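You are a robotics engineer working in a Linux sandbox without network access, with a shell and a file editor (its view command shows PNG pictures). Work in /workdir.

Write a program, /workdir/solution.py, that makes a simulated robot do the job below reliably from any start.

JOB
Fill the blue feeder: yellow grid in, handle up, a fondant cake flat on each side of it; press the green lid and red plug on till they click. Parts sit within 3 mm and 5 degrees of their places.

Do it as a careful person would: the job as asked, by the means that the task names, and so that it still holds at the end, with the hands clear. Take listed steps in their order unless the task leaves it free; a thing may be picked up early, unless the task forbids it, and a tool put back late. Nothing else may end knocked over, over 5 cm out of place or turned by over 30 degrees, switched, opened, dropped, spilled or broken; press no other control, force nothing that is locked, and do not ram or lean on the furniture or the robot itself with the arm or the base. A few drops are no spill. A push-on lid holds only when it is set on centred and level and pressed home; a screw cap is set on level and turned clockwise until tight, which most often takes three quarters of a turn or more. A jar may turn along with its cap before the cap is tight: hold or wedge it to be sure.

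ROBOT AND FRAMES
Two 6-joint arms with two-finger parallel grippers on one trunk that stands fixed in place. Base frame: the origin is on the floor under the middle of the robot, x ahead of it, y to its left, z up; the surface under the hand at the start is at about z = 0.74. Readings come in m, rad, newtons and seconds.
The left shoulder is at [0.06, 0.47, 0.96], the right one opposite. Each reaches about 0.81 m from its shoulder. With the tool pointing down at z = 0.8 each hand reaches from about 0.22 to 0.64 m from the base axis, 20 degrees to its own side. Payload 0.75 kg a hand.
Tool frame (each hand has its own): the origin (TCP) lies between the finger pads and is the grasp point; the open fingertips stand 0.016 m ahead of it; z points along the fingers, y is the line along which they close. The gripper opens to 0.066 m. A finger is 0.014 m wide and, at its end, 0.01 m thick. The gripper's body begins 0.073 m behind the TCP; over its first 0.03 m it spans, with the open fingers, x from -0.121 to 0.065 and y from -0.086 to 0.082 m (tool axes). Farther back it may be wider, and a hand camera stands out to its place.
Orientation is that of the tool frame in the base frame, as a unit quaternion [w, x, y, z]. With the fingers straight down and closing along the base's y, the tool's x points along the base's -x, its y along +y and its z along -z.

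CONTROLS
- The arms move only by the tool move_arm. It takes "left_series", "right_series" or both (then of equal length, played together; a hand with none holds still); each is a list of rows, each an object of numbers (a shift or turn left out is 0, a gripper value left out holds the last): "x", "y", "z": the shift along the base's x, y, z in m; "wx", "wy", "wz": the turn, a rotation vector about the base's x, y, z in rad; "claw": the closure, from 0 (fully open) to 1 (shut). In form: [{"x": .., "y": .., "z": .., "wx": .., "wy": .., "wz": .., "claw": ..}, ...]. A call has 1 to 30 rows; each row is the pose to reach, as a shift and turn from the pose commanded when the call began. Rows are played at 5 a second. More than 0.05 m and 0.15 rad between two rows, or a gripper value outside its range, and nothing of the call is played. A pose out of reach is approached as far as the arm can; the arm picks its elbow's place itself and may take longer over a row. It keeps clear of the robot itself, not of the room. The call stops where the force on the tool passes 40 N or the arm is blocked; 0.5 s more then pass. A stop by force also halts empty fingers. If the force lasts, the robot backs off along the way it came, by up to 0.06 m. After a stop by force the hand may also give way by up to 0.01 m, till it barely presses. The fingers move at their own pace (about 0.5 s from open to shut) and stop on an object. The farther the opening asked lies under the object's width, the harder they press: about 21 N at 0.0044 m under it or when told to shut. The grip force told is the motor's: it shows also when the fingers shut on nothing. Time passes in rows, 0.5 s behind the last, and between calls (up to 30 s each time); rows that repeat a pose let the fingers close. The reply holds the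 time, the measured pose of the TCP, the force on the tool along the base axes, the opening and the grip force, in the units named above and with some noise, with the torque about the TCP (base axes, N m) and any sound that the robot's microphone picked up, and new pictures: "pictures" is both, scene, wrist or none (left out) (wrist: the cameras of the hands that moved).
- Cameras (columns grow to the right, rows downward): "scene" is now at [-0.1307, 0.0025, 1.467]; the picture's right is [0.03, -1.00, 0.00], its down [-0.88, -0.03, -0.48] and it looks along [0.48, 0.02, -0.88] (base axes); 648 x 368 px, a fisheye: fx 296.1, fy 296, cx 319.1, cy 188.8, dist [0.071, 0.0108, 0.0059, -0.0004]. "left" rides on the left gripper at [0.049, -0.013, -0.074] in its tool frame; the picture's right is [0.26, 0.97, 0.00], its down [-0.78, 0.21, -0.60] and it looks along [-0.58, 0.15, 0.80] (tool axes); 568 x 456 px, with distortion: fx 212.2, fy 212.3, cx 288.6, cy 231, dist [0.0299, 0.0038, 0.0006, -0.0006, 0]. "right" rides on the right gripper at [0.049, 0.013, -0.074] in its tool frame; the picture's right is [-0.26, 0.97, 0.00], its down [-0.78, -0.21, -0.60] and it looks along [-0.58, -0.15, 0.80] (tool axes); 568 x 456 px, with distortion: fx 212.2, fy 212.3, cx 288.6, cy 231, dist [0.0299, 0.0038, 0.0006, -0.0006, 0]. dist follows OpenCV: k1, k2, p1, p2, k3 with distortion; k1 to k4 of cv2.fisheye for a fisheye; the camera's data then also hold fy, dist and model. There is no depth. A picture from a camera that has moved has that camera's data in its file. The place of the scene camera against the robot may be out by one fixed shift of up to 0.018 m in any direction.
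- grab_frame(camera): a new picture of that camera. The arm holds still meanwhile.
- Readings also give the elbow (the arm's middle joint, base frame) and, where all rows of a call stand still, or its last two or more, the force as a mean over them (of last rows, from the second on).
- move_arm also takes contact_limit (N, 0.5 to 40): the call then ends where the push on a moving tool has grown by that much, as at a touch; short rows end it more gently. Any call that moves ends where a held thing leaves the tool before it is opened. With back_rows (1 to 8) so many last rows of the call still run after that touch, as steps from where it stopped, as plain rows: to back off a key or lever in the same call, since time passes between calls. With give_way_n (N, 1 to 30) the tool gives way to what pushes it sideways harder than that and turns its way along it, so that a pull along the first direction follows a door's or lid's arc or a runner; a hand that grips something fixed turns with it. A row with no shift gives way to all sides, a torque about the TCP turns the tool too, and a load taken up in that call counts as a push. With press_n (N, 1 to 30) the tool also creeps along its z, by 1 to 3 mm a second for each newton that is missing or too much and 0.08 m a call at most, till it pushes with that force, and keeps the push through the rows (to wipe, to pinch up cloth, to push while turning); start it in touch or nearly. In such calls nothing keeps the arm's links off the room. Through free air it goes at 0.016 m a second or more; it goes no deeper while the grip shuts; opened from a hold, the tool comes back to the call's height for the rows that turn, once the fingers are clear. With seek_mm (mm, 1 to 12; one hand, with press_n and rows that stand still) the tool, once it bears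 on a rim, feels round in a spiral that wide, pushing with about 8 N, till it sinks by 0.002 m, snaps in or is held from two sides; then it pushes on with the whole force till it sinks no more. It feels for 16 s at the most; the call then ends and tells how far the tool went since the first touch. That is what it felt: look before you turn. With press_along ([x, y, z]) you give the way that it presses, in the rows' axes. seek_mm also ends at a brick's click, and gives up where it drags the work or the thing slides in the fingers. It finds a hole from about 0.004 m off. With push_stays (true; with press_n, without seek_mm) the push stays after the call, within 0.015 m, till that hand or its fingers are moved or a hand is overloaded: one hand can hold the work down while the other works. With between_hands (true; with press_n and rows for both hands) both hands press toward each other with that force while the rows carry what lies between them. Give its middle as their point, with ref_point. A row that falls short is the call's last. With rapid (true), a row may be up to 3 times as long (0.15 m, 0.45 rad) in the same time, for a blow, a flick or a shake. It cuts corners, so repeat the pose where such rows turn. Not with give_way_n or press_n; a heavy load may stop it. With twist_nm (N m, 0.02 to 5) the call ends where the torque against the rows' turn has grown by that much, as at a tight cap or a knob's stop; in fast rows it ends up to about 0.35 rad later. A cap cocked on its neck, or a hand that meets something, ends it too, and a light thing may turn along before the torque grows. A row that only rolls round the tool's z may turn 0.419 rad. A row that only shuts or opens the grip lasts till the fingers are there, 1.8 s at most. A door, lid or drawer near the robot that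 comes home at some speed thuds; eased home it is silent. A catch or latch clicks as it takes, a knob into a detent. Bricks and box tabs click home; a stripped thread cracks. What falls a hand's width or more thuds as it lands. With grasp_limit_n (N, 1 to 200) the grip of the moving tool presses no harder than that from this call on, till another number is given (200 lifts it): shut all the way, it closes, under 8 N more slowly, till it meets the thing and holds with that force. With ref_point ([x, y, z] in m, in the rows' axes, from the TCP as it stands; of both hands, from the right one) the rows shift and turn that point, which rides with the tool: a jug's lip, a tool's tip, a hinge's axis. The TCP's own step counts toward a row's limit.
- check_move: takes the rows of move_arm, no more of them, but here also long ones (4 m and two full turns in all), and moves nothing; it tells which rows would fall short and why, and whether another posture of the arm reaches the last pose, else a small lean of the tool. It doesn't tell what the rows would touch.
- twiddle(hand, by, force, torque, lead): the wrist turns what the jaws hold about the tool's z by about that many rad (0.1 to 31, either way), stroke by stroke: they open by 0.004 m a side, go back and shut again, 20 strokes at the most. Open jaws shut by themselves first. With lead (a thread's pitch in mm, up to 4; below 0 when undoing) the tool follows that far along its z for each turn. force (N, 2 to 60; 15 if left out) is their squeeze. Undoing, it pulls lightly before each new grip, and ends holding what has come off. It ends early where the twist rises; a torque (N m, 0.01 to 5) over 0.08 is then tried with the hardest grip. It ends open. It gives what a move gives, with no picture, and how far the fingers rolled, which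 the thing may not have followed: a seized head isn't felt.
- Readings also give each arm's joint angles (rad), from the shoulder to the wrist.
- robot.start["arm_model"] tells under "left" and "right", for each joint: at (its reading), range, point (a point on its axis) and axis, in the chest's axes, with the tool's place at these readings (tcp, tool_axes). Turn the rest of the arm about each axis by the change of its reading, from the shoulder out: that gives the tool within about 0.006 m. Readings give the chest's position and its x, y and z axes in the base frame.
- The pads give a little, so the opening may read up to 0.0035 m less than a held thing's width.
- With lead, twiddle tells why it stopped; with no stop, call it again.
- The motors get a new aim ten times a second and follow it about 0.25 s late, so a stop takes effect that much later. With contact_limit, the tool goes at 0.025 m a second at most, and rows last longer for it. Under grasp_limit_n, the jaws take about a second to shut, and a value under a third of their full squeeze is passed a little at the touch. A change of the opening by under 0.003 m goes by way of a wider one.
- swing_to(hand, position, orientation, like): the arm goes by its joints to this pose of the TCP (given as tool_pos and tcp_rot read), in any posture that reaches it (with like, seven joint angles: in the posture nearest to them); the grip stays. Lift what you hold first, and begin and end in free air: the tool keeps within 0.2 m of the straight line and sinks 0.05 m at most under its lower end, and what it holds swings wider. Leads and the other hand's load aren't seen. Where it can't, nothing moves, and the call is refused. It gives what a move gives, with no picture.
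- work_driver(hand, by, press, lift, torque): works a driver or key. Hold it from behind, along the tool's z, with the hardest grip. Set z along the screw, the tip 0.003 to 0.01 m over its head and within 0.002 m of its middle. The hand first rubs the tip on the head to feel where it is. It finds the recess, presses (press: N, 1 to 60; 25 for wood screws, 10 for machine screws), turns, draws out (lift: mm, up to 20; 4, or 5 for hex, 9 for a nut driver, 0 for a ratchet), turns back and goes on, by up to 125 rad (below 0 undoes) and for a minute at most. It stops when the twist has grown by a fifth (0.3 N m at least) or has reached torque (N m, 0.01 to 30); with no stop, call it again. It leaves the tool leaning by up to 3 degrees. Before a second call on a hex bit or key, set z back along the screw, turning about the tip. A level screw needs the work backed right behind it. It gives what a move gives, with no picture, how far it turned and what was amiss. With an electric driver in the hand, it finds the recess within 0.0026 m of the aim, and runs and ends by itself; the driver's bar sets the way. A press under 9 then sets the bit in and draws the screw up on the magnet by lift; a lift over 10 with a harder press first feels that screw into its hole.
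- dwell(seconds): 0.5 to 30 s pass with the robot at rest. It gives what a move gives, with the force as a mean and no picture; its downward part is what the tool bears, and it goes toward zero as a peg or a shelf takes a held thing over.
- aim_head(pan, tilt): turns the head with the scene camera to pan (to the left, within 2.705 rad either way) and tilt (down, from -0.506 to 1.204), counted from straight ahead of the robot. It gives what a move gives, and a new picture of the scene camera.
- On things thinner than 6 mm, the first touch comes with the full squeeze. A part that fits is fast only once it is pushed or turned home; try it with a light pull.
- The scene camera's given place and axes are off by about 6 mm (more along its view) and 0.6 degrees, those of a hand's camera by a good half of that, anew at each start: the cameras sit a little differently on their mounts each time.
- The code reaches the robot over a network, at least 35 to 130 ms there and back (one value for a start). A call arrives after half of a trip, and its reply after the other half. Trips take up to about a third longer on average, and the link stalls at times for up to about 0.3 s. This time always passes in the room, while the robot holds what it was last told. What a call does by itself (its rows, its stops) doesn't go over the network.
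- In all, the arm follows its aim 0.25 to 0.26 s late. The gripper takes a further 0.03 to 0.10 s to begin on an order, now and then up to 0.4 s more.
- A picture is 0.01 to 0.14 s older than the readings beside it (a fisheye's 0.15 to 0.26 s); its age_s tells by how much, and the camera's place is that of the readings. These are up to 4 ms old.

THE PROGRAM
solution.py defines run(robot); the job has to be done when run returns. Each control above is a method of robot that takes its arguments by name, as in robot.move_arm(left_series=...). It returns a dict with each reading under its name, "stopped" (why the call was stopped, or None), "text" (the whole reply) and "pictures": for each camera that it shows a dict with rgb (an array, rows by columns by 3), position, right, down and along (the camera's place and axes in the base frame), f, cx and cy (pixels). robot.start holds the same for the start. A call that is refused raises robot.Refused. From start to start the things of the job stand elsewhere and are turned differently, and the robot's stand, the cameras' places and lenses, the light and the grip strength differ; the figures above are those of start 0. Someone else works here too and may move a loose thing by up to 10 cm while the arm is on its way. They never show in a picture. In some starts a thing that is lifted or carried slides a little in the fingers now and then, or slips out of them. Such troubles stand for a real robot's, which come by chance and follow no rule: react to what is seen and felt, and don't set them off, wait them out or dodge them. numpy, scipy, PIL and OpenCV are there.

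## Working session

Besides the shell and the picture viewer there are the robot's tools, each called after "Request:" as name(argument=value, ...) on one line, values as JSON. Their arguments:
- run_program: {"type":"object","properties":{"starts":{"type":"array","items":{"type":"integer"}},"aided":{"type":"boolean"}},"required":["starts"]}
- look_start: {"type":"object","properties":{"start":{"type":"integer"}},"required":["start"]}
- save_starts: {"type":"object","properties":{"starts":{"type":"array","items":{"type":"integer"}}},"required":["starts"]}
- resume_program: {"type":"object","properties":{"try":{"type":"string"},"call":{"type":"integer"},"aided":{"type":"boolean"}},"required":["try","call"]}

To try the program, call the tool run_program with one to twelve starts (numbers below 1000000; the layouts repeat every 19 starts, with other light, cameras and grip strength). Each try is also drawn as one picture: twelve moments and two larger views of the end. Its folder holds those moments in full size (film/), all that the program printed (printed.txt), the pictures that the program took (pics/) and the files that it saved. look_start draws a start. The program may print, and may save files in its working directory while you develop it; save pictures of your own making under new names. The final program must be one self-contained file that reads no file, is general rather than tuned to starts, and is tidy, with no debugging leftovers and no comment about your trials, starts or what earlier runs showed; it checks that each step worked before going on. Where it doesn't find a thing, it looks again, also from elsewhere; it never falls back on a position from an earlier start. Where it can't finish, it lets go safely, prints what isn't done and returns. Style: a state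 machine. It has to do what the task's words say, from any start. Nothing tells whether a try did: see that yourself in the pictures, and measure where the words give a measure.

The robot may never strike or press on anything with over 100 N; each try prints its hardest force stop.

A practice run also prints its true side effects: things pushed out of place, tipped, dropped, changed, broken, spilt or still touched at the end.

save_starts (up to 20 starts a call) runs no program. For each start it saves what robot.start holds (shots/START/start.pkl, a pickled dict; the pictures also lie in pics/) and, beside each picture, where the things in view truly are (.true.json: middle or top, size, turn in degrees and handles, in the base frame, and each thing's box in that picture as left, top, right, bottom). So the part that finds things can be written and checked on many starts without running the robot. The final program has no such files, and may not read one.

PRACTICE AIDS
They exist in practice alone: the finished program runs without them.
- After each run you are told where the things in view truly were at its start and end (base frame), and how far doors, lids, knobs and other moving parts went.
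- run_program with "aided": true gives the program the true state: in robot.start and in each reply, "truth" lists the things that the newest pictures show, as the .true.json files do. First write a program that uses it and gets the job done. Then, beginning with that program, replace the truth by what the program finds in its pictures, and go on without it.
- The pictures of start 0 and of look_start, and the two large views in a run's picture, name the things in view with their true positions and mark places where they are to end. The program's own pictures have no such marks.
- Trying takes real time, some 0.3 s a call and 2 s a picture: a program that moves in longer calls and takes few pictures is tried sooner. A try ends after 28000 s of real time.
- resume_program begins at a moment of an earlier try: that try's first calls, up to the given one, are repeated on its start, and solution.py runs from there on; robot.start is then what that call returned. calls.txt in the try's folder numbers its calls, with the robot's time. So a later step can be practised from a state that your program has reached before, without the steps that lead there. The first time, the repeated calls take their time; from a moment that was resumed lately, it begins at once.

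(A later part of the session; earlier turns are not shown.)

```bash
cd /workdir; ls runs/045_start1006/pics | grep png | tr '\n' ' '; echo; cat dev/hooks.py; cat dev/build.py
```

```text
000_left.png 000_right.png 000_scene.png 006_scene.png 012_left.png 015_left.png 015_right.png 015_scene.png 017_left.png 020_left.png 030_left.png 034_left.png 038_left.png 038_right.png 038_scene.png 044_left.png 044_right.png 044_scene.png 054_left.png 054_right.png 054_scene.png 059_left.png 059_right.png 059_scene.png 061_left.png 061_right.png 061_scene.png 064_left.png 064_right.png 064_scene.png 068_left.png 070_left.png 076_left.png 079_left.png 083_left.png 083_right.png 083_scene.png 085_left.png 085_right.png 085_scene.png 090_left.png 090_right.png 090_scene.png 101_left.png 101_right.png 101_scene.png 104_left.png 104_right.png 104_scene.png 107_left.png 107_right.png 107_scene.png 128_left.png 128_right.png 128_scene.png 130_left.png 130_right.png 130_scene.png 149_left.png 149_right.png 149_scene.png 155_left.png 157_left.png 162_left.png 165_left.png 168_left.png 168_right.png 168_scene.png 174_left.png 174_right.png 174_scene.png 178_left.png 178_right.png 178_scene.png 190_left.png 190_right.png 190_scene.png 193_left.png 193_right.png 193_scene.png 196_left.png 196_right.png 196_scene.png 211_left.png 211_right.png 211_scene.png 213_left.png 213_right.png 213_scene.png 239_left.png 239_right.png 239_scene.png 241_left.png 241_right.png 241_scene.png 255_left.png 255_right.png 255_scene.png 257_left.png 257_right.png 257_scene.png 275_left.png 275_right.png 275_scene.png 276_left.png 276_right.png 276_scene.png 279_right.png 281_right.png 287_right.png 291_right.png 294_left.png 294_right.png 294_scene.png 296_left.png 296_right.png 296_scene.png 306_left.png 306_right.png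 306_scene.png 320_left.png 320_right.png 320_scene.png 325_left.png 325_right.png 325_scene.png 330_left.png 330_right.png 330_scene.png 334_right.png 336_right.png 342_right.png 345_right.png 347_left.png 347_right.png 347_scene.png 350_left.png 350_right.png 350_scene.png 361_left.png 361_right.png 361_scene.png 366_left.png 366_right.png 366_scene.png 371_left.png 371_right.png 371_scene.png 

# ------------------------------------------------------------------ development hooks
import pickle, traceback, os, json
LOG, LINES, NOTES, JOB, DROPS = [], [], [], [], {}
TN = {'fondant feeder': FEEDER, 'bee grid': GRID, 'feeder lid': LID, 'vent plug': PLUG, 'fondant cake': 'cake'}
def show(d): return '[' + ' '.join('%.1f' % v for v in np.r_[d[:3] / MM, d[3:] / DEG]) + ']'
def trace(*a):
    LINES.append(f'{len(LOG) - 1:3d} ' + ' '.join(map(str, a)))
def frozen(job):
    j = {k: v for k, v in vars(job).items() if k not in ('rig', 'refusal', 'belief', 'planner', 'todo', 'step', 'plan', 'resume', 'state_name')}
    return pickle.dumps(dict(job=j, todo=[s.part for s in job.todo], step=job.step and job.step.part, plan=job.plan and tuple(job.plan),
        rig={k: getattr(job.rig, k) for k in ('whites', 'calibrated', 'stirred', 'clicks')},
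        belief={k: v for k, v in vars(job.belief).items() if k not in ('arms', 'last')},
        arms={s: (a.play, a.ways) for s, a in job.rig.arms.items()}))
def thaw(job, data):
    d, by = pickle.loads(data), {s.part: s for s in STEPS}
    vars(job).update(d['job']); vars(job.rig).update(d['rig']); vars(job.belief).update(d['belief'])
    job.todo, job.step, job.plan = [by[p] for p in d['todo']], by.get(d['step']), d['plan'] and Plan(*d['plan'])
    for s, a in job.rig.arms.items(): a.play, a.ways = d['arms'][s]
def checkpoint(job, state):
    JOB[:] = [job]; job.state_name = state.__name__
    LOG[-1][3].setdefault('states', []).append((state.__name__, frozen(job)))
def note(camera, name, s, surprise):
    NOTES.append(name if camera == '?' else f'{camera[0]}{camera[-1]*(camera[-1]==chr(33))}:{name[:4]} ' + (f'{s.support:.2f}/{s.edges}/{surprise:.0f}' if s else '-'))
def overlay(rig, cameras, names):
    trace('   see', '  '.join(NOTES)); NOTES.clear()
    b = rig.belief
    LOG[-1][3].update(bodies={c: [(n, p) for n, (_, p) in zip(*b.bodies(c))] for c in cameras},
                      places={n: b.place(n) for n in [*b.known(), *SIDES]}, names=names,
                      belief=pickle.dumps((b.values, b.parents, b.mounts, b.cov)), lost=set(b.lost))
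def true_pose(job):
    T = LOG[-1][2].get('truth')
    if not T or not job.step: return ''
    p = job.belief.place(job.step.part); c = apply(p, UP * SHAPES[job.step.part].height / 2)
    return 'EST %s tilt %.0f TRUE %s' % (np.round(c * 1e3), np.arccos(min(1, p[2, 2])) / DEG, sorted({(*(round(v * 1e3) for v in t['centre']), t.get('tilt')) for t in T if TN.get(t['name'], '-') in job.step.part}))
def true_offset(job):
    T = LOG[-1][2].get('truth')
    if not T: return ''
    hosts = [t for t in T if TN.get(t['name']) == job.step.host]
    parts = [t for t in T if TN.get(t['name'], '-') in job.step.part]
    if not hosts or not parts: return ''
    h, mine = hosts[0], job.belief.place(job.step.host)
    yaw = yaw_of(mine) + wrapped(h['yaw'] * DEG - yaw_of(mine), np.pi) if job.step.host == FEEDER else yaw_of(mine)
    offs = [turn(-UP * yaw) @ (np.array(p['centre']) - h['centre']) - job.plan.seat[:3, 3] * [1, 1, 0] for p in parts]
    k = int(np.argmin([np.hypot(*o[:2]) for o in offs]))
    return 'TRUE %.1f %.1f z%.0f yaw%.0f feeder %s' % (*offs[k][:2] / MM, parts[k]['centre'][2] * 1e3, wrapped(parts[k]['yaw'] * DEG - yaw, np.pi) / DEG, [round(c * 1e3) for c in h['centre']])
class Recorder:
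    def __init__(s, robot):
        s._r, s.start, s.Refused = robot, robot.start, robot.Refused
        s.rng = np.random.default_rng(int(abs(robot.start['left_contact_force'][0] * 977 + robot.start['right_joint angles'][0] * 1e4)) + CONFIG.get('seed', 0))
    def drop(s, kw):
        """test aid: opens the fingers part of the way through a move"""
        job = JOB[0] if JOB else None
        if not (job and job.holding and CONFIG.get('drops')) or job.plan.purpose != SEATING: return None
        part, key = job.step.part, job.side + '_series'
        if part not in DROPS: DROPS[part] = list(CONFIG['drops'].get(part.split()[-1], []))
        rows = kw.get(key)
        if not DROPS[part] or not rows or 'wx' not in rows[-1]: return None
        when = DROPS[part][0]
        if when == 'any': when = DROPS[part][0] = s.rng.choice(['late', 'late', 'travel', 'over', 'near'])
        if job.state_name != ('carry' if when in ('late', 'travel') else 'align' if when == 'over' else 'lower' + '_cake' * (part in CAKES)): return None
        DROPS[part].pop(0)
        cut = int(len(rows) * s.rng.uniform(*{'late': (0.7, 1.0), 'travel': (0.1, 0.7)}.get(when, (0, 0)))) + 1
        claw = float(1 - (job.step.grip_width + 0.008) / OPEN)
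        rows = [dict(r) for r in rows[:cut]]; rows[-1]['claw'] = claw
        rows += [dict(rows[-1])] * 2
        trace('   DROP', part, when, cut, len(kw[key]))
        s._r.move_arm(**{key: rows[-30:]}); LOG.append(('move_arm', {key: rows}, LOG[-1][2], {}))
        return {key: [{'claw': 1.0}, {'claw': 1.0}]}
    def __getattr__(s, name):
        def call(**kw):
            if LOG[-1][2]['t'] > CONFIG.get('cap', 1500): raise RuntimeError('dev time cap')
            dropped = name == 'move_arm' and s.drop(kw)
            rep = getattr(s._r, name)(**(dropped or kw))
            if dropped: rep = dict(rep, stopped='dropped for the test'); s.resync = True
            LOG.append((name, kw, rep, {}))
            extra = [l for l in rep['text'].split('\n') if not l.startswith(('left', 'right', 'chest', 'head', 't:', 'stops so far'))]
            if extra: trace('   TEXT', ' | '.join(extra)[:300])
            return rep
        return call
def tip_cakes():
    """test aid: rolls each cake onto its side first"""
    plain, done, tips = Job.choose, set(), []
    def choose(self):
        state = plain(self)
        if state == self.approach and self.step.part in CAKES and self.step.part not in done:
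            tips.append(self.step.part)
            if tips.count(self.step.part) >= CONFIG['tip']: done.add(self.step.part)
            plan = self.planner.rolling(self.step); self.setbacks = 0
            if self.plan.purpose != ROLLING: plan = plan._replace(**{k: nudged(getattr(plan, k), np.r_[unit(plan.grip[:3, 3] - plan.pick[:3, 3]) * 2 * MM, 0, 0, 0]) for k in ('pick', 'grip')}) if plan.side else plan
            if plan.side: self.plan = plan; trace('   DROP tip', self.step.part)
        return state
    Job.choose = choose
def misplace_cake():
    """test aid: sets the earlier cake off its place"""
    plain, true = Job.choose, {}
    def choose(self):
        for part in list(true):
            if part in self.seats: self.seats[part] = true.pop(part)
        state = plain(self)
        if state == self.approach and self.step.part in CAKES and not set(CAKES) & set(self.seats):
            true[self.step.part] = self.plan.seat
            self.plan = self.plan._replace(seat=nudged(self.plan.seat, np.array(CONFIG['misplace']) * np.repeat([MM, DEG], 3)))
        return state
    Job.choose = choose
def run(robot):
    if CONFIG.get('misplace'): misplace_cake()
    if CONFIG.get('tip'): tip_cakes()
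    rec = Recorder(robot)
    try:
        if 'resume' in CONFIG:
            folder, call = CONFIG['resume'][:2]
            old = pickle.load(open(f'/workdir/runs/{folder}/log.pkl', 'rb'))
            LOG.extend([old[0]] + [(n, k, {**r, 'pictures': {}}, {}) for n, k, r, _ in old[1:call]] + [('resume', {}, robot.start, {})])
            rec.start = old[0][2]
            job = Job(rec)
            for a in job.rig.arms.values(): a.read(robot.start)
            job.resume, data = [st for st in old[call][3]['states'] if st[0] == CONFIG['resume'][2]][0]
            thaw(job, data); del old
            exec(CONFIG.get('patch', ''))
        else:
            LOG.append(('start', {}, robot.start, {}))
            job = Job(rec)
            job.todo = [s for s in STEPS if s.part in CONFIG.get('todo', SHAPES)]
            exec(CONFIG.get('patch', ''))
        job.run()
    except Exception:
        trace(traceback.format_exc()); print(traceback.format_exc()[-600:])
    finally:
        open('trace.txt', 'w').write('\n'.join(LINES) + '\n')
        pickle.dump(LOG, open('log.pkl', 'wb'))
        print('t', LOG[-1][2]['t'], '; '.join(l.split('FINAL offset')[1] for l in LINES if 'FINAL' in l))
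import sys,re
parts=('p1_geom','p2_shapes','p2b_parts','p3_view','p4_search','p5_arm','p6_belief','p7_plan','p8_rig','p9_job')
src='\n'.join(open(f'/workdir/dev/{f}.py').read() for f in parts)
if 'final' in sys.argv: src=''.join(l for l in src.splitlines(True) if not l.rstrip().endswith('#dev'))
else: src+=open('/workdir/dev/hooks.py').read()+'CONFIG = '+(sys.argv[1] if len(sys.argv)>1 else '{}')+'\n'
src=re.sub(r'\n{4,}','\n\n\n',src); src=re.sub(r'([^\n])\n\n(# -{20})',r'\1\n\n\n\2',src)
compile(src,'solution','exec')
open('/workdir/solution.py','w').write(src); print(len(src.splitlines()),'lines')
```

```bash
cd /workdir; cat > dev/probe.py <<'EOF'
import numpy as np
def show(T):
    f = [t for t in T if t['name'] == 'fondant feeder']
    if not f: print('no feeder', [t['name'] for t in T]); return
    f = f[0]; a = np.radians(f['yaw']); c, s = np.cos(a), np.sin(a)
    seen = set()
    for t in T:
        if t['name'] in ('fondant cake', 'bee grid') and tuple(t['centre']) not in seen:
            seen.add(tuple(t['centre']))
            d = np.array(t['centre']) - f['centre']
            print(t['name'], 'x %.1f y %.1f z %.0f yaw %.0f tilt %s' % (1e3 * (c * d[0] + s * d[1]), 1e3 * (-s * d[0] + c * d[1]), 1e3 * t['centre'][2], (t['yaw'] - f['yaw'] + 90) % 180 - 90, t.get('tilt')))
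    print('feeder', f['centre'], f['yaw'])
def run(robot):
    show(robot.start.get('truth') or [])
    if not robot.start.get('truth'):
        show(robot.grab_frame(camera='scene')['truth'])
EOF
cp dev/probe.py solution.py; python3 - <<'EOF'
import cv2,numpy as np
ims=[]
for n in (107,130,149,196,213,241,255,257):
    row=[cv2.resize(cv2.imread(f'/workdir/runs/045_start1006/pics/{n:03d}_{c}.png'),(426,342)) for c in ('right',)]
    im=np.hstack(row); cv2.putText(im,str(n),(5,20),0,0.7,(0,0,255),2); ims.append(im)
cv2.imwrite('/workdir/my/a.png',np.vstack([np.hstack(ims[:4]),np.hstack(ims[4:])]))
EOF
```

```text
(no output)
```

Request:
resume_program(try="045_start1006", call=276, aided=true)

```text
start 1006: the program ran to its end; ended at 467 s after 0 calls; force stops 0; side effects: feeder lid is still touched; picture: runs/047_start1006/film.png
truly, at the start (base frame, m): fondant feeder middle [0.527, 0.041, 0.767], turned -91.0 degrees; bee grid middle [0.537, 0.226, 0.762], turned 178.0 degrees; fondant cake middle [0.406, 0.268, 0.759], turned -109.0 degrees; fondant cake middle [0.549, 0.363, 0.759], turned 85.0 degrees; feeder lid middle [0.482, -0.099, 0.754], turned -92.0 degrees; vent plug middle [0.473, -0.208, 0.751], turned 14.0 degrees; kitchen scale middle [0.49, -0.335, 0.749], turned -90.0 degrees; kitchen scale tare button middle [0.414, -0.39, 0.759], slid to -0.0 (shut 0.0, open 0.002)
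truly, at the end (base frame, m): fondant feeder middle [0.527, 0.04, 0.767], turned -91.0 degrees; bee grid middle [0.526, 0.04, 0.766], turned 89.0 degrees; fondant cake middle [0.554, 0.04, 0.766], turned 89.0 degrees; fondant cake middle [0.493, 0.039, 0.766], turned 89.0 degrees; feeder lid middle [0.525, 0.039, 0.812], turned -91.0 degrees; vent plug middle [0.473, -0.208, 0.751], turned 14.0 degrees; marker pen middle [0.68, 0.13, 0.749], turned -82.0 degrees; silicone spatula middle [0.71, 0.36, 0.746], turned -86.0 degrees; top wax paper sheet middle [0.764, -0.193, 0.741]; kitchen scale middle [0.49, -0.335, 0.749], turned -90.0 degrees; opened carton front flap middle [0.938, 0.117, 0.985], turned to -0.0 degrees (shut 0.0, open 150.0); opened carton left flap middle [0.968, 0.181, 0.989], turned to -0.0 degrees (shut 0.0, open 150.0)
truly, parts that move: kitchen scale tare button slides from 0 (shut) to 2 (open) mm: -0 at the start, -0 to -0 on the way, -0 at the end; opened carton front flap turns from 0 (shut) to 150 (open) degrees: -0 at the start, -0 to -0 on the way, -0 at the end; opened carton left flap turns from 0 (shut) to 150 (open) degrees: -0 at the start, -0 to -0 on the way, -0 at the end
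bee grid x 0.0 y -1.0 z 766 yaw 0 tilt 0
fondant cake x -0.5 y 27.0 z 766 yaw 0 tilt 0
fondant cake x 1.6 y -34.0 z 766 yaw 0 tilt 0
feeder [0.527, 0.04, 0.767] -91.0
```

View /workdir/my/a.png

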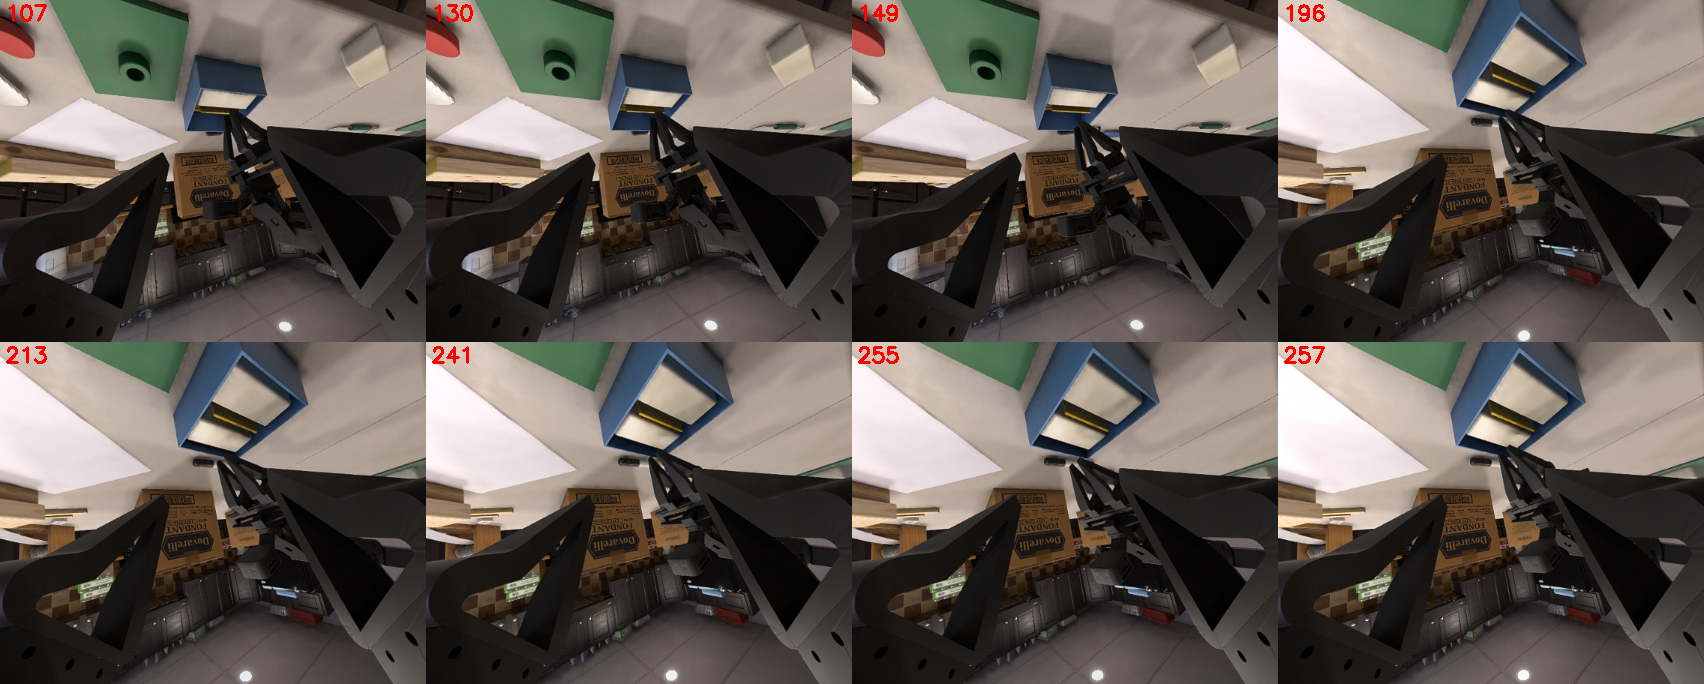

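```bash
cd /workdir; wc -l runs/045_start1006/calls.txt; head -3 runs/045_start1006/calls.txt; cat runs/045_start1006/pics/196_right.json; echo; ls runs/047_start1006; cat dev/tr.sh; grep -n "FINAL\|==" runs/046_start1006/trace.txt | sed -n 1,80p
```

```text
349 runs/045_start1006/calls.txt
1 6.8 s move_arm
2 13.6 s move_arm
3 14.6 s move_arm
{"position": [0.4068, -0.1242, 0.9347], "right": [-0.5563, 0.809, 0.1903], "down": [0.2648, -0.0444, 0.9633], "along": [0.7877, 0.5862, -0.1895], "f": 212.2, "cx": 288.6, "cy": 231.0, "fy": 212.3, "dist": [0.0299, 0.0038, 0.0006, -0.0006, 0], "model": "radial", "age_s": 0.039}
calls.txt
film
film.png
printed.txt
solution.py
#!/bin/bash
# brief trace of a run
grep -E "DROP|TROUBLE|TEXT|FINAL|searched|plan |Traceback|Error|== (mend|set_down|give_up|inspect)" /workdir/runs/$1/trace.txt | cut -c1-${2:-200}
3:  0 == survey 
5:  4 == choose 
7:  4 == approach grid
9:  8 == reach grid
14: 18 == grasp grid
18: 21 == carry grid
22: 28 == align grid
29: 36 == lower grid
35: 45 == release grid
36: 47 == check grid
38: 48 FINAL offset grid [0.6 0.6 0.5 -0.1 -0.0 0.0] TRUE 1.0 1.0 z767 yaw0 feeder [527, 40, 767]
39: 48 == choose grid
41: 48 == approach first cake
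43: 51 == reach first cake
48: 58 == grasp first cake
52: 61 == carry first cake
56: 67 == align first cake
60: 74 == lower_cake first cake
65: 85 == release first cake
66: 87 == check first cake
68: 88 FINAL offset first cake [1.1 0.1 -0.4 0.1 0.1 0.3] TRUE 2.0 0.5 z766 yaw0 feeder [527, 40, 767]
69: 88 == choose first cake
71: 88 == approach second cake
73: 92 == reach second cake
78:100 == grasp second cake
82:103 == carry second cake
86:109 == align second cake
90:112 == lower_cake second cake
99:134 == release second cake
100:136 == check second cake
102:137 FINAL offset second cake [2.0 0.7 -0.2 -0.0 -0.0 0.2] TRUE 2.0 1.5 z766 yaw-0 feeder [527, 40, 767]
103:137 == mend second cake
108:152 == check second cake
110:153 FINAL offset second cake [1.5 0.8 -0.1 -0.0 -0.0 0.2] TRUE 2.0 1.5 z766 yaw0 feeder [527, 40, 767]
111:153 == mend second cake
116:174 == check second cake
118:175 FINAL offset second cake [1.3 0.4 -0.2 -0.1 -0.0 0.3] TRUE 1.0 0.5 z766 yaw0 feeder [527, 40, 767]
119:175 == review second cake
121:176 FINAL offset review [] [0.8 -0.3 -0.7 -0.0 0.0 0.4] 0.64
122:176 == choose second cake
124:176 == approach lid
126:180 == reach lid
131:189 == grasp lid
135:192 == carry lid
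139:197 == align lid
146:217 == lower lid
150:225 == press lid
153:227 == release lid
154:229 == check lid
156:230 FINAL offset lid [0.7 0.1 0.6 0.1 -0.4 0.2] TRUE 0.0 0.0 z800 yaw1 feeder [526, 40, 767]
157:230 == choose lid
159:230 == approach plug
161:234 == reach plug
166:242 == grasp plug
170:245 == carry plug
174:250 == align plug
178:260 == lower plug
182:265 == press plug
185:267 == release plug
186:269 == check plug
188:270 FINAL offset plug [0.2 0.1 -1.0 0.1 -0.2 -0.0] TRUE 0.0 0.0 z817 yaw34 feeder [527, 41, 800]
189:270 == choose plug
190:270 == finish plug
```

```bash
cd /workdir; sed -n 1,120p runs/045_start1006/calls.txt | awk '{printf "%s:%s%s ", $1,$2,($4=="move_arm"?"":"("$4")")}'; echo; ls runs/046_start1006/pics | grep png | cut -c1-3 | uniq | tr '\n' ' '; echo; grep -n "see" runs/046_start1006/trace.txt | awk -F: '{print $2}' | awk '{printf "%s ", $1}'; wc -l runs/046_start1006/calls.txt; sed -n 100,120p runs/046_start1006/trace.txt
```

```text
1:6.8 2:13.6 3:14.6 4:15.8(aim_head) 5:25.5 6:32.3 7:33.7 8:34.5 9:44.2 10:45.0 11:49.5 12:50.3 13:52.1 14:53.0 15:54.1 16:54.9 17:55.8 18:56.6 19:57.4 20:58.3 21:59.1 22:60.1 23:60.9 24:62.4 25:64.2 26:65.0 27:72.2 28:73.8 29:74.7 30:82.5 31:86.2 32:88.2 33:89.0 34:91.6 35:92.6 36:93.4 37:94.3 38:95.1 39:96.0 40:96.8 41:97.7 42:98.5 43:100.4 44:101.2 45:102.2 46:103.1 47:103.9 48:106.9 49:107.8 50:110.7 51:113.3 52:114.2 53:118.6 54:123.4 55:124.3 56:126.7 57:127.6 58:128.6 59:129.5 60:130.3 61:131.2 62:132.0 63:133.8 64:135.7 65:136.5 66:143.7 67:148.2 68:149.0 69:155.2 70:156.3 71:158.4 72:159.2 73:160.0 74:160.9 75:161.7 76:163.7 77:164.5 78:165.4 79:166.2 80:167.1 81:167.9 82:168.8 83:169.6 84:170.5 85:171.3 86:173.8 87:176.2 88:177.1 89:179.2 90:181.6 91:182.4 92:184.3 93:185.5 94:186.6 95:187.4 96:188.3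 97:191.1 98:192.0 99:192.8 100:193.6 101:194.5 102:195.3 103:196.2 104:197.0 105:198.0 106:198.8 107:199.7 108:202.5 109:204.1 110:204.9 111:209.5 112:210.3 113:211.8 114:212.7 115:213.5 116:214.6 117:215.4 118:216.3 119:217.1 120:220.0 
000 006 012 014 024 027 032 038 044 047 055 057 061 065 068 074 077 081 085 092 104 107 112 114 121 124 127 132 135 151 158 161 164 178 180 201 202 206 208 216 219 222 224 232 244 252 257 261 264 270 273 275 278 288 293 298 
8 10 18 21 24 28 33 36 43 45 48 51 53 58 61 64 67 74 85 88 92 94 100 103 105 109 112 127 134 137 140 153 155 175 176 180 182 189 192 195 197 205 217 225 230 234 236 242 245 247 250 260 265 270 274 runs/046_start1006/calls.txt
136 == check second cake
137    see r:feed 0.96/288/1  r:seco 0.87/51/0  s:feed 0.87/180/2  s:seco 0.82/57/0  l:feed 0.80/100/0  l:seco 0.91/51/6
137 FINAL offset second cake [2.0 0.7 -0.2 -0.0 -0.0 0.2] TRUE 2.0 1.5 z766 yaw-0 feeder [527, 40, 767]
137 == mend second cake
140    see r:feed 0.97/282/0  s:feed 0.90/187/1  l:feed 0.86/132/3
145    steer 0.5/13 0.5/9 0.4/4 1.2/5 0.7/-0 [0.6 -0.9 -0.5 -0.4 0.3 -0.0]
146    press 6 [0.7, -1.2, 10.9] [0.5543, 0.0436, 0.7988]
150    steer 3.6/-10 3.4/-10 1.1/-10 1.1/-10 0.5/-10 [0.1 -0.3 -10.2 -1.1 -0.6 0.1]
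152 == check second cake
153    see r:feed 0.96/295/0  r:seco 0.87/54/0  s:feed 0.81/184/1  s:seco 0.85/60/0  l:feed 0.90/123/2  l:seco 0.92/60/4
153 FINAL offset second cake [1.5 0.8 -0.1 -0.0 -0.0 0.2] TRUE 2.0 1.5 z766 yaw0 feeder [527, 40, 767]
153 == mend second cake
155    see r:feed 0.96/276/0  s:feed 0.86/183/1  l:feed 0.86/136/2
163    steer 0.7/21 0.3/22 0.4/21 0.6/19 0.4/13 0.6/8 0.8/7 0.7/4 0.3/-4 [-0.1 0.4 -3.6 -0.2 -1.1 -0.0]
164    press 6 [-9.2, 5.2, 11.1] [0.555, 0.043, 0.7988]
172    steer 3.0/-10 2.9/-10 1.6/-10 1.5/-10 1.5/-10 1.6/-10 1.5/-10 1.5/-10 0.6/-10 [0.3 0.2 -9.7 -0.4 -1.2 -0.2]
174 == check second cake
175    see r:feed 0.98/296/0  r:seco 0.88/49/0  s:feed 0.86/206/1  s:seco 0.83/58/0  l:feed 0.88/119/1  l:seco 0.92/60/4
175 FINAL offset second cake [1.3 0.4 -0.2 -0.1 -0.0 0.3] TRUE 1.0 0.5 z766 yaw0 feeder [527, 40, 767]
175 == review second cake
176    see r:firs 0.58/49/1  s:firs 0.83/55/0  l:firs 0.83/46/6
```

Request:
resume_program(try="045_start1006", call=88, aided=true)

```text
start 1006: the program ran to its end; ended at 177 s after 0 calls; force stops 0; side effects: none; picture: runs/048_start1006/film.png
truly, at the start (base frame, m): fondant feeder middle [0.527, 0.041, 0.767], turned -91.0 degrees; bee grid middle [0.537, 0.226, 0.762], turned 178.0 degrees; fondant cake middle [0.406, 0.268, 0.759], turned -109.0 degrees; fondant cake middle [0.549, 0.363, 0.759], turned 85.0 degrees; feeder lid middle [0.482, -0.099, 0.754], turned -92.0 degrees; vent plug middle [0.473, -0.208, 0.751], turned 14.0 degrees; kitchen scale middle [0.49, -0.335, 0.749], turned -90.0 degrees; kitchen scale tare button middle [0.414, -0.39, 0.759], slid to -0.0 (shut 0.0, open 0.002)
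truly, at the end (base frame, m): fondant feeder middle [0.527, 0.04, 0.767], turned -91.0 degrees; bee grid middle [0.526, 0.04, 0.766], turned 89.0 degrees; fondant cake middle [0.406, 0.268, 0.759], turned -109.0 degrees; fondant cake middle [0.494, 0.041, 0.766], turned 89.0 degrees; feeder lid middle [0.482, -0.099, 0.754], turned -92.0 degrees; vent plug middle [0.473, -0.208, 0.751], turned 14.0 degrees; marker pen middle [0.68, 0.13, 0.749], turned -82.0 degrees; kitchen scale middle [0.49, -0.335, 0.749], turned -90.0 degrees; top wax paper sheet middle [0.764, -0.193, 0.741]; middle wax paper sheet middle [0.763, -0.195, 0.741]; bottom wax paper sheet middle [0.762, -0.197, 0.74]; silicone spatula middle [0.71, 0.36, 0.746], turned -86.0 degrees; kitchen scale tare button middle [0.414, -0.39, 0.759], slid to -0.0 (shut 0.0, open 0.002)
truly, parts that move: kitchen scale tare button slides from 0 (shut) to 2 (open) mm: -0 at the start, -0 to -0 on the way, -0 at the end; opened carton front flap turns from 0 (shut) to 150 (open) degrees: -0 at the start, -0 to -0 on the way, -0 at the end; opened carton left flap turns from 0 (shut) to 150 (open) degrees: -0 at the start, -0 to -0 on the way, -0 at the end
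bee grid x 0.0 y -1.0 z 766 yaw 0 tilt 0
fondant cake x -225.9 y -125.0 z 759 yaw -18 tilt 0
fondant cake x -0.4 y -33.0 z 766 yaw 0 tilt 0
feeder [0.527, 0.04, 0.767] -91.0
```

Request:
resume_program(try="045_start1006", call=130, aided=true)

```text
start 1006: the program ran to its end; ended at 230 s after 0 calls; force stops 0; side effects: none; picture: runs/049_start1006/film.png
truly, at the start (base frame, m): fondant feeder middle [0.527, 0.041, 0.767], turned -91.0 degrees; bee grid middle [0.537, 0.226, 0.762], turned 178.0 degrees; fondant cake middle [0.406, 0.268, 0.759], turned -109.0 degrees; fondant cake middle [0.549, 0.363, 0.759], turned 85.0 degrees; feeder lid middle [0.482, -0.099, 0.754], turned -92.0 degrees; vent plug middle [0.473, -0.208, 0.751], turned 14.0 degrees; kitchen scale middle [0.49, -0.335, 0.749], turned -90.0 degrees; kitchen scale tare button middle [0.414, -0.39, 0.759], slid to -0.0 (shut 0.0, open 0.002)
truly, at the end (base frame, m): fondant feeder middle [0.527, 0.04, 0.767], turned -91.0 degrees; bee grid middle [0.526, 0.04, 0.766], turned 89.0 degrees; fondant cake middle [0.406, 0.268, 0.759], turned -109.0 degrees; fondant cake middle [0.493, 0.039, 0.766], turned 89.0 degrees; feeder lid middle [0.482, -0.099, 0.754], turned -92.0 degrees; vent plug middle [0.473, -0.208, 0.751], turned 14.0 degrees; marker pen middle [0.68, 0.13, 0.749], turned -82.0 degrees; kitchen scale middle [0.49, -0.335, 0.749], turned -90.0 degrees; top wax paper sheet middle [0.764, -0.193, 0.741]; middle wax paper sheet middle [0.763, -0.195, 0.741]; bottom wax paper sheet middle [0.762, -0.197, 0.74]; silicone spatula middle [0.71, 0.36, 0.746], turned -86.0 degrees
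truly, parts that move: kitchen scale tare button slides from 0 (shut) to 2 (open) mm: -0 at the start, -0 to -0 on the way, -0 at the end
bee grid x 0.0 y -1.0 z 766 yaw 0 tilt 0
fondant cake x -225.9 y -125.0 z 759 yaw -18 tilt 0
fondant cake x 1.6 y -34.0 z 766 yaw 0 tilt 0
feeder [0.527, 0.04, 0.767] -91.0
```

Request:
resume_program(try="045_start1006", call=171, aided=true)

```text
start 1006: the program ran to its end; ended at 313 s after 0 calls; force stops 0; side effects: none; picture: runs/050_start1006/film.png
truly, at the start (base frame, m): fondant feeder middle [0.527, 0.041, 0.767], turned -91.0 degrees; bee grid middle [0.537, 0.226, 0.762], turned 178.0 degrees; fondant cake middle [0.406, 0.268, 0.759], turned -109.0 degrees; fondant cake middle [0.549, 0.363, 0.759], turned 85.0 degrees; feeder lid middle [0.482, -0.099, 0.754], turned -92.0 degrees; vent plug middle [0.473, -0.208, 0.751], turned 14.0 degrees; kitchen scale middle [0.49, -0.335, 0.749], turned -90.0 degrees; kitchen scale tare button middle [0.414, -0.39, 0.759], slid to -0.0 (shut 0.0, open 0.002)
truly, at the end (base frame, m): fondant feeder middle [0.527, 0.04, 0.767], turned -91.0 degrees; bee grid middle [0.526, 0.04, 0.766], turned 89.0 degrees; fondant cake middle [0.559, 0.038, 0.766], turned 89.0 degrees; fondant cake middle [0.493, 0.039, 0.766], turned 89.0 degrees; feeder lid middle [0.482, -0.099, 0.754], turned -92.0 degrees; vent plug middle [0.473, -0.208, 0.751], turned 14.0 degrees; marker pen middle [0.68, 0.13, 0.749], turned -82.0 degrees; kitchen scale middle [0.49, -0.335, 0.749], turned -90.0 degrees; top wax paper sheet middle [0.764, -0.193, 0.741]; middle wax paper sheet middle [0.763, -0.195, 0.741]; bottom wax paper sheet middle [0.762, -0.197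, 0.74]; silicone spatula middle [0.71, 0.36, 0.746], turned -86.0 degrees; opened carton front flap middle [0.938, 0.117, 0.985], turned to -0.0 degrees (shut 0.0, open 150.0); opened carton left flap middle [0.968, 0.181, 0.989], turned to -0.0 degrees (shut 0.0, open 150.0)
truly, parts that move: kitchen scale tare button slides from 0 (shut) to 2 (open) mm: -0 at the start, -0 to -0 on the way, -0 at the end; opened carton front flap turns from 0 (shut) to 150 (open) degrees: -0 at the start, -0 to -0 on the way, -0 at the end; opened carton left flap turns from 0 (shut) to 150 (open) degrees: -0 at the start, -0 to -0 on the way, -0 at the end
bee grid x 0.0 y -1.0 z 766 yaw 0 tilt 0
fondant cake x 1.4 y 32.0 z 766 yaw 0 tilt 0
fondant cake x 1.6 y -34.0 z 766 yaw 0 tilt 0
feeder [0.527, 0.04, 0.767] -91.0
```

Request:
resume_program(try="045_start1006", call=188, aided=true)

```text
start 1006: the program ran to its end; ended at 337 s after 0 calls; force stops 0; side effects: none; picture: runs/051_start1006/film.png
truly, at the start (base frame, m): fondant feeder middle [0.527, 0.041, 0.767], turned -91.0 degrees; bee grid middle [0.537, 0.226, 0.762], turned 178.0 degrees; fondant cake middle [0.406, 0.268, 0.759], turned -109.0 degrees; fondant cake middle [0.549, 0.363, 0.759], turned 85.0 degrees; feeder lid middle [0.482, -0.099, 0.754], turned -92.0 degrees; vent plug middle [0.473, -0.208, 0.751], turned 14.0 degrees; kitchen scale middle [0.49, -0.335, 0.749], turned -90.0 degrees; kitchen scale tare button middle [0.414, -0.39, 0.759], slid to -0.0 (shut 0.0, open 0.002)
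truly, at the end (base frame, m): fondant feeder middle [0.527, 0.04, 0.767], turned -91.0 degrees; bee grid middle [0.526, 0.04, 0.766], turned 89.0 degrees; fondant cake middle [0.559, 0.038, 0.766], turned 89.0 degrees; fondant cake middle [0.493, 0.039, 0.766], turned 89.0 degrees; feeder lid middle [0.482, -0.099, 0.754], turned -92.0 degrees; vent plug middle [0.473, -0.208, 0.751], turned 14.0 degrees; marker pen middle [0.68, 0.13, 0.749], turned -82.0 degrees; kitchen scale middle [0.49, -0.335, 0.749], turned -90.0 degrees; top wax paper sheet middle [0.764, -0.193, 0.741]; middle wax paper sheet middle [0.763, -0.195, 0.741]; bottom wax paper sheet middle [0.762, -0.197, 0.74]; silicone spatula middle [0.71, 0.36, 0.746], turned -86.0 degrees; opened carton front flap middle [0.938, 0.117, 0.985], turned to -0.0 degrees (shut 0.0, open 150.0)
truly, parts that move: kitchen scale tare button slides from 0 (shut) to 2 (open) mm: -0 at the start, -0 to -0 on the way, -0 at the end; opened carton front flap turns from 0 (shut) to 150 (open) degrees: -0 at the start, -0 to -0 on the way, -0 at the end; opened carton left flap turns from 0 (shut) to 150 (open) degrees: -0 at the start, -0 to -0 on the way, -0 at the end
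bee grid x 0.0 y -1.0 z 766 yaw 0 tilt 0
fondant cake x 1.4 y 32.0 z 766 yaw 0 tilt 0
fondant cake x 1.6 y -34.0 z 766 yaw 0 tilt 0
feeder [0.527, 0.04, 0.767] -91.0
```

Request:
resume_program(try="045_start1006", call=215, aided=true)

```text
start 1006: the program ran to its end; ended at 369 s after 0 calls; force stops 0; side effects: none; picture: runs/052_start1006/film.png
truly, at the start (base frame, m): fondant feeder middle [0.527, 0.041, 0.767], turned -91.0 degrees; bee grid middle [0.537, 0.226, 0.762], turned 178.0 degrees; fondant cake middle [0.406, 0.268, 0.759], turned -109.0 degrees; fondant cake middle [0.549, 0.363, 0.759], turned 85.0 degrees; feeder lid middle [0.482, -0.099, 0.754], turned -92.0 degrees; vent plug middle [0.473, -0.208, 0.751], turned 14.0 degrees; kitchen scale middle [0.49, -0.335, 0.749], turned -90.0 degrees; kitchen scale tare button middle [0.414, -0.39, 0.759], slid to -0.0 (shut 0.0, open 0.002)
truly, at the end (base frame, m): fondant feeder middle [0.527, 0.04, 0.767], turned -91.0 degrees; bee grid middle [0.526, 0.04, 0.766], turned 89.0 degrees; fondant cake middle [0.553, 0.041, 0.766], turned 89.0 degrees; fondant cake middle [0.493, 0.039, 0.766], turned 89.0 degrees; feeder lid middle [0.482, -0.099, 0.754], turned -92.0 degrees; vent plug middle [0.473, -0.208, 0.751], turned 14.0 degrees; marker pen middle [0.68, 0.13, 0.749], turned -82.0 degrees; kitchen scale middle [0.49, -0.335, 0.749], turned -90.0 degrees; top wax paper sheet middle [0.764, -0.193, 0.741]; middle wax paper sheet middle [0.763, -0.195, 0.741]; bottom wax paper sheet middle [0.762, -0.197, 0.74]; silicone spatula middle [0.71, 0.36, 0.746], turned -86.0 degrees; opened carton front flap middle [0.938, 0.117, 0.985], turned to -0.0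 degrees (shut 0.0, open 150.0)
truly, parts that move: kitchen scale tare button slides from 0 (shut) to 2 (open) mm: -0 at the start, -0 to -0 on the way, -0 at the end; opened carton front flap turns from 0 (shut) to 150 (open) degrees: -0 at the start, -0 to -0 on the way, -0 at the end
bee grid x 0.0 y -1.0 z 766 yaw 0 tilt 0
fondant cake x -1.5 y 26.0 z 766 yaw 0 tilt 0
fondant cake x 1.6 y -34.0 z 766 yaw 0 tilt 0
feeder [0.527, 0.04, 0.767] -91.0
```

Request:
resume_program(try="045_start1006", call=231, aided=true)

```text
start 1006: the program ran to its end; ended at 391 s after 0 calls; force stops 0; side effects: none; picture: runs/053_start1006/film.png
truly, at the start (base frame, m): fondant feeder middle [0.527, 0.041, 0.767], turned -91.0 degrees; bee grid middle [0.537, 0.226, 0.762], turned 178.0 degrees; fondant cake middle [0.406, 0.268, 0.759], turned -109.0 degrees; fondant cake middle [0.549, 0.363, 0.759], turned 85.0 degrees; feeder lid middle [0.482, -0.099, 0.754], turned -92.0 degrees; vent plug middle [0.473, -0.208, 0.751], turned 14.0 degrees; kitchen scale middle [0.49, -0.335, 0.749], turned -90.0 degrees; kitchen scale tare button middle [0.414, -0.39, 0.759], slid to -0.0 (shut 0.0, open 0.002)
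truly, at the end (base frame, m): fondant feeder middle [0.527, 0.04, 0.767], turned -91.0 degrees; bee grid middle [0.526, 0.04, 0.766], turned 89.0 degrees; fondant cake middle [0.553, 0.04, 0.766], turned 89.0 degrees; fondant cake middle [0.493, 0.039, 0.766], turned 89.0 degrees; feeder lid middle [0.482, -0.099, 0.754], turned -92.0 degrees; vent plug middle [0.473, -0.208, 0.751], turned 14.0 degrees; marker pen middle [0.68, 0.13, 0.749], turned -82.0 degrees; kitchen scale middle [0.49, -0.335, 0.749], turned -90.0 degrees; top wax paper sheet middle [0.764, -0.193, 0.741]; middle wax paper sheet middle [0.763, -0.195, 0.741]; bottom wax paper sheet middle [0.762, -0.197, 0.74]; silicone spatula middle [0.71, 0.36, 0.746], turned -86.0 degrees; opened carton front flap middle [0.938, 0.117, 0.985], turned to -0.0 degrees (shut 0.0, open 150.0)
truly, parts that move: kitchen scale tare button slides from 0 (shut) to 2 (open) mm: -0 at the start, -0 to -0 on the way, -0 at the end; opened carton front flap turns from 0 (shut) to 150 (open) degrees: -0 at the start, -0 to -0 on the way, -0 at the end
bee grid x 0.0 y -1.0 z 766 yaw 0 tilt 0
fondant cake x -0.5 y 26.0 z 766 yaw 0 tilt 0
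fondant cake x 1.6 y -34.0 z 766 yaw 0 tilt 0
feeder [0.527, 0.04, 0.767] -91.0
```

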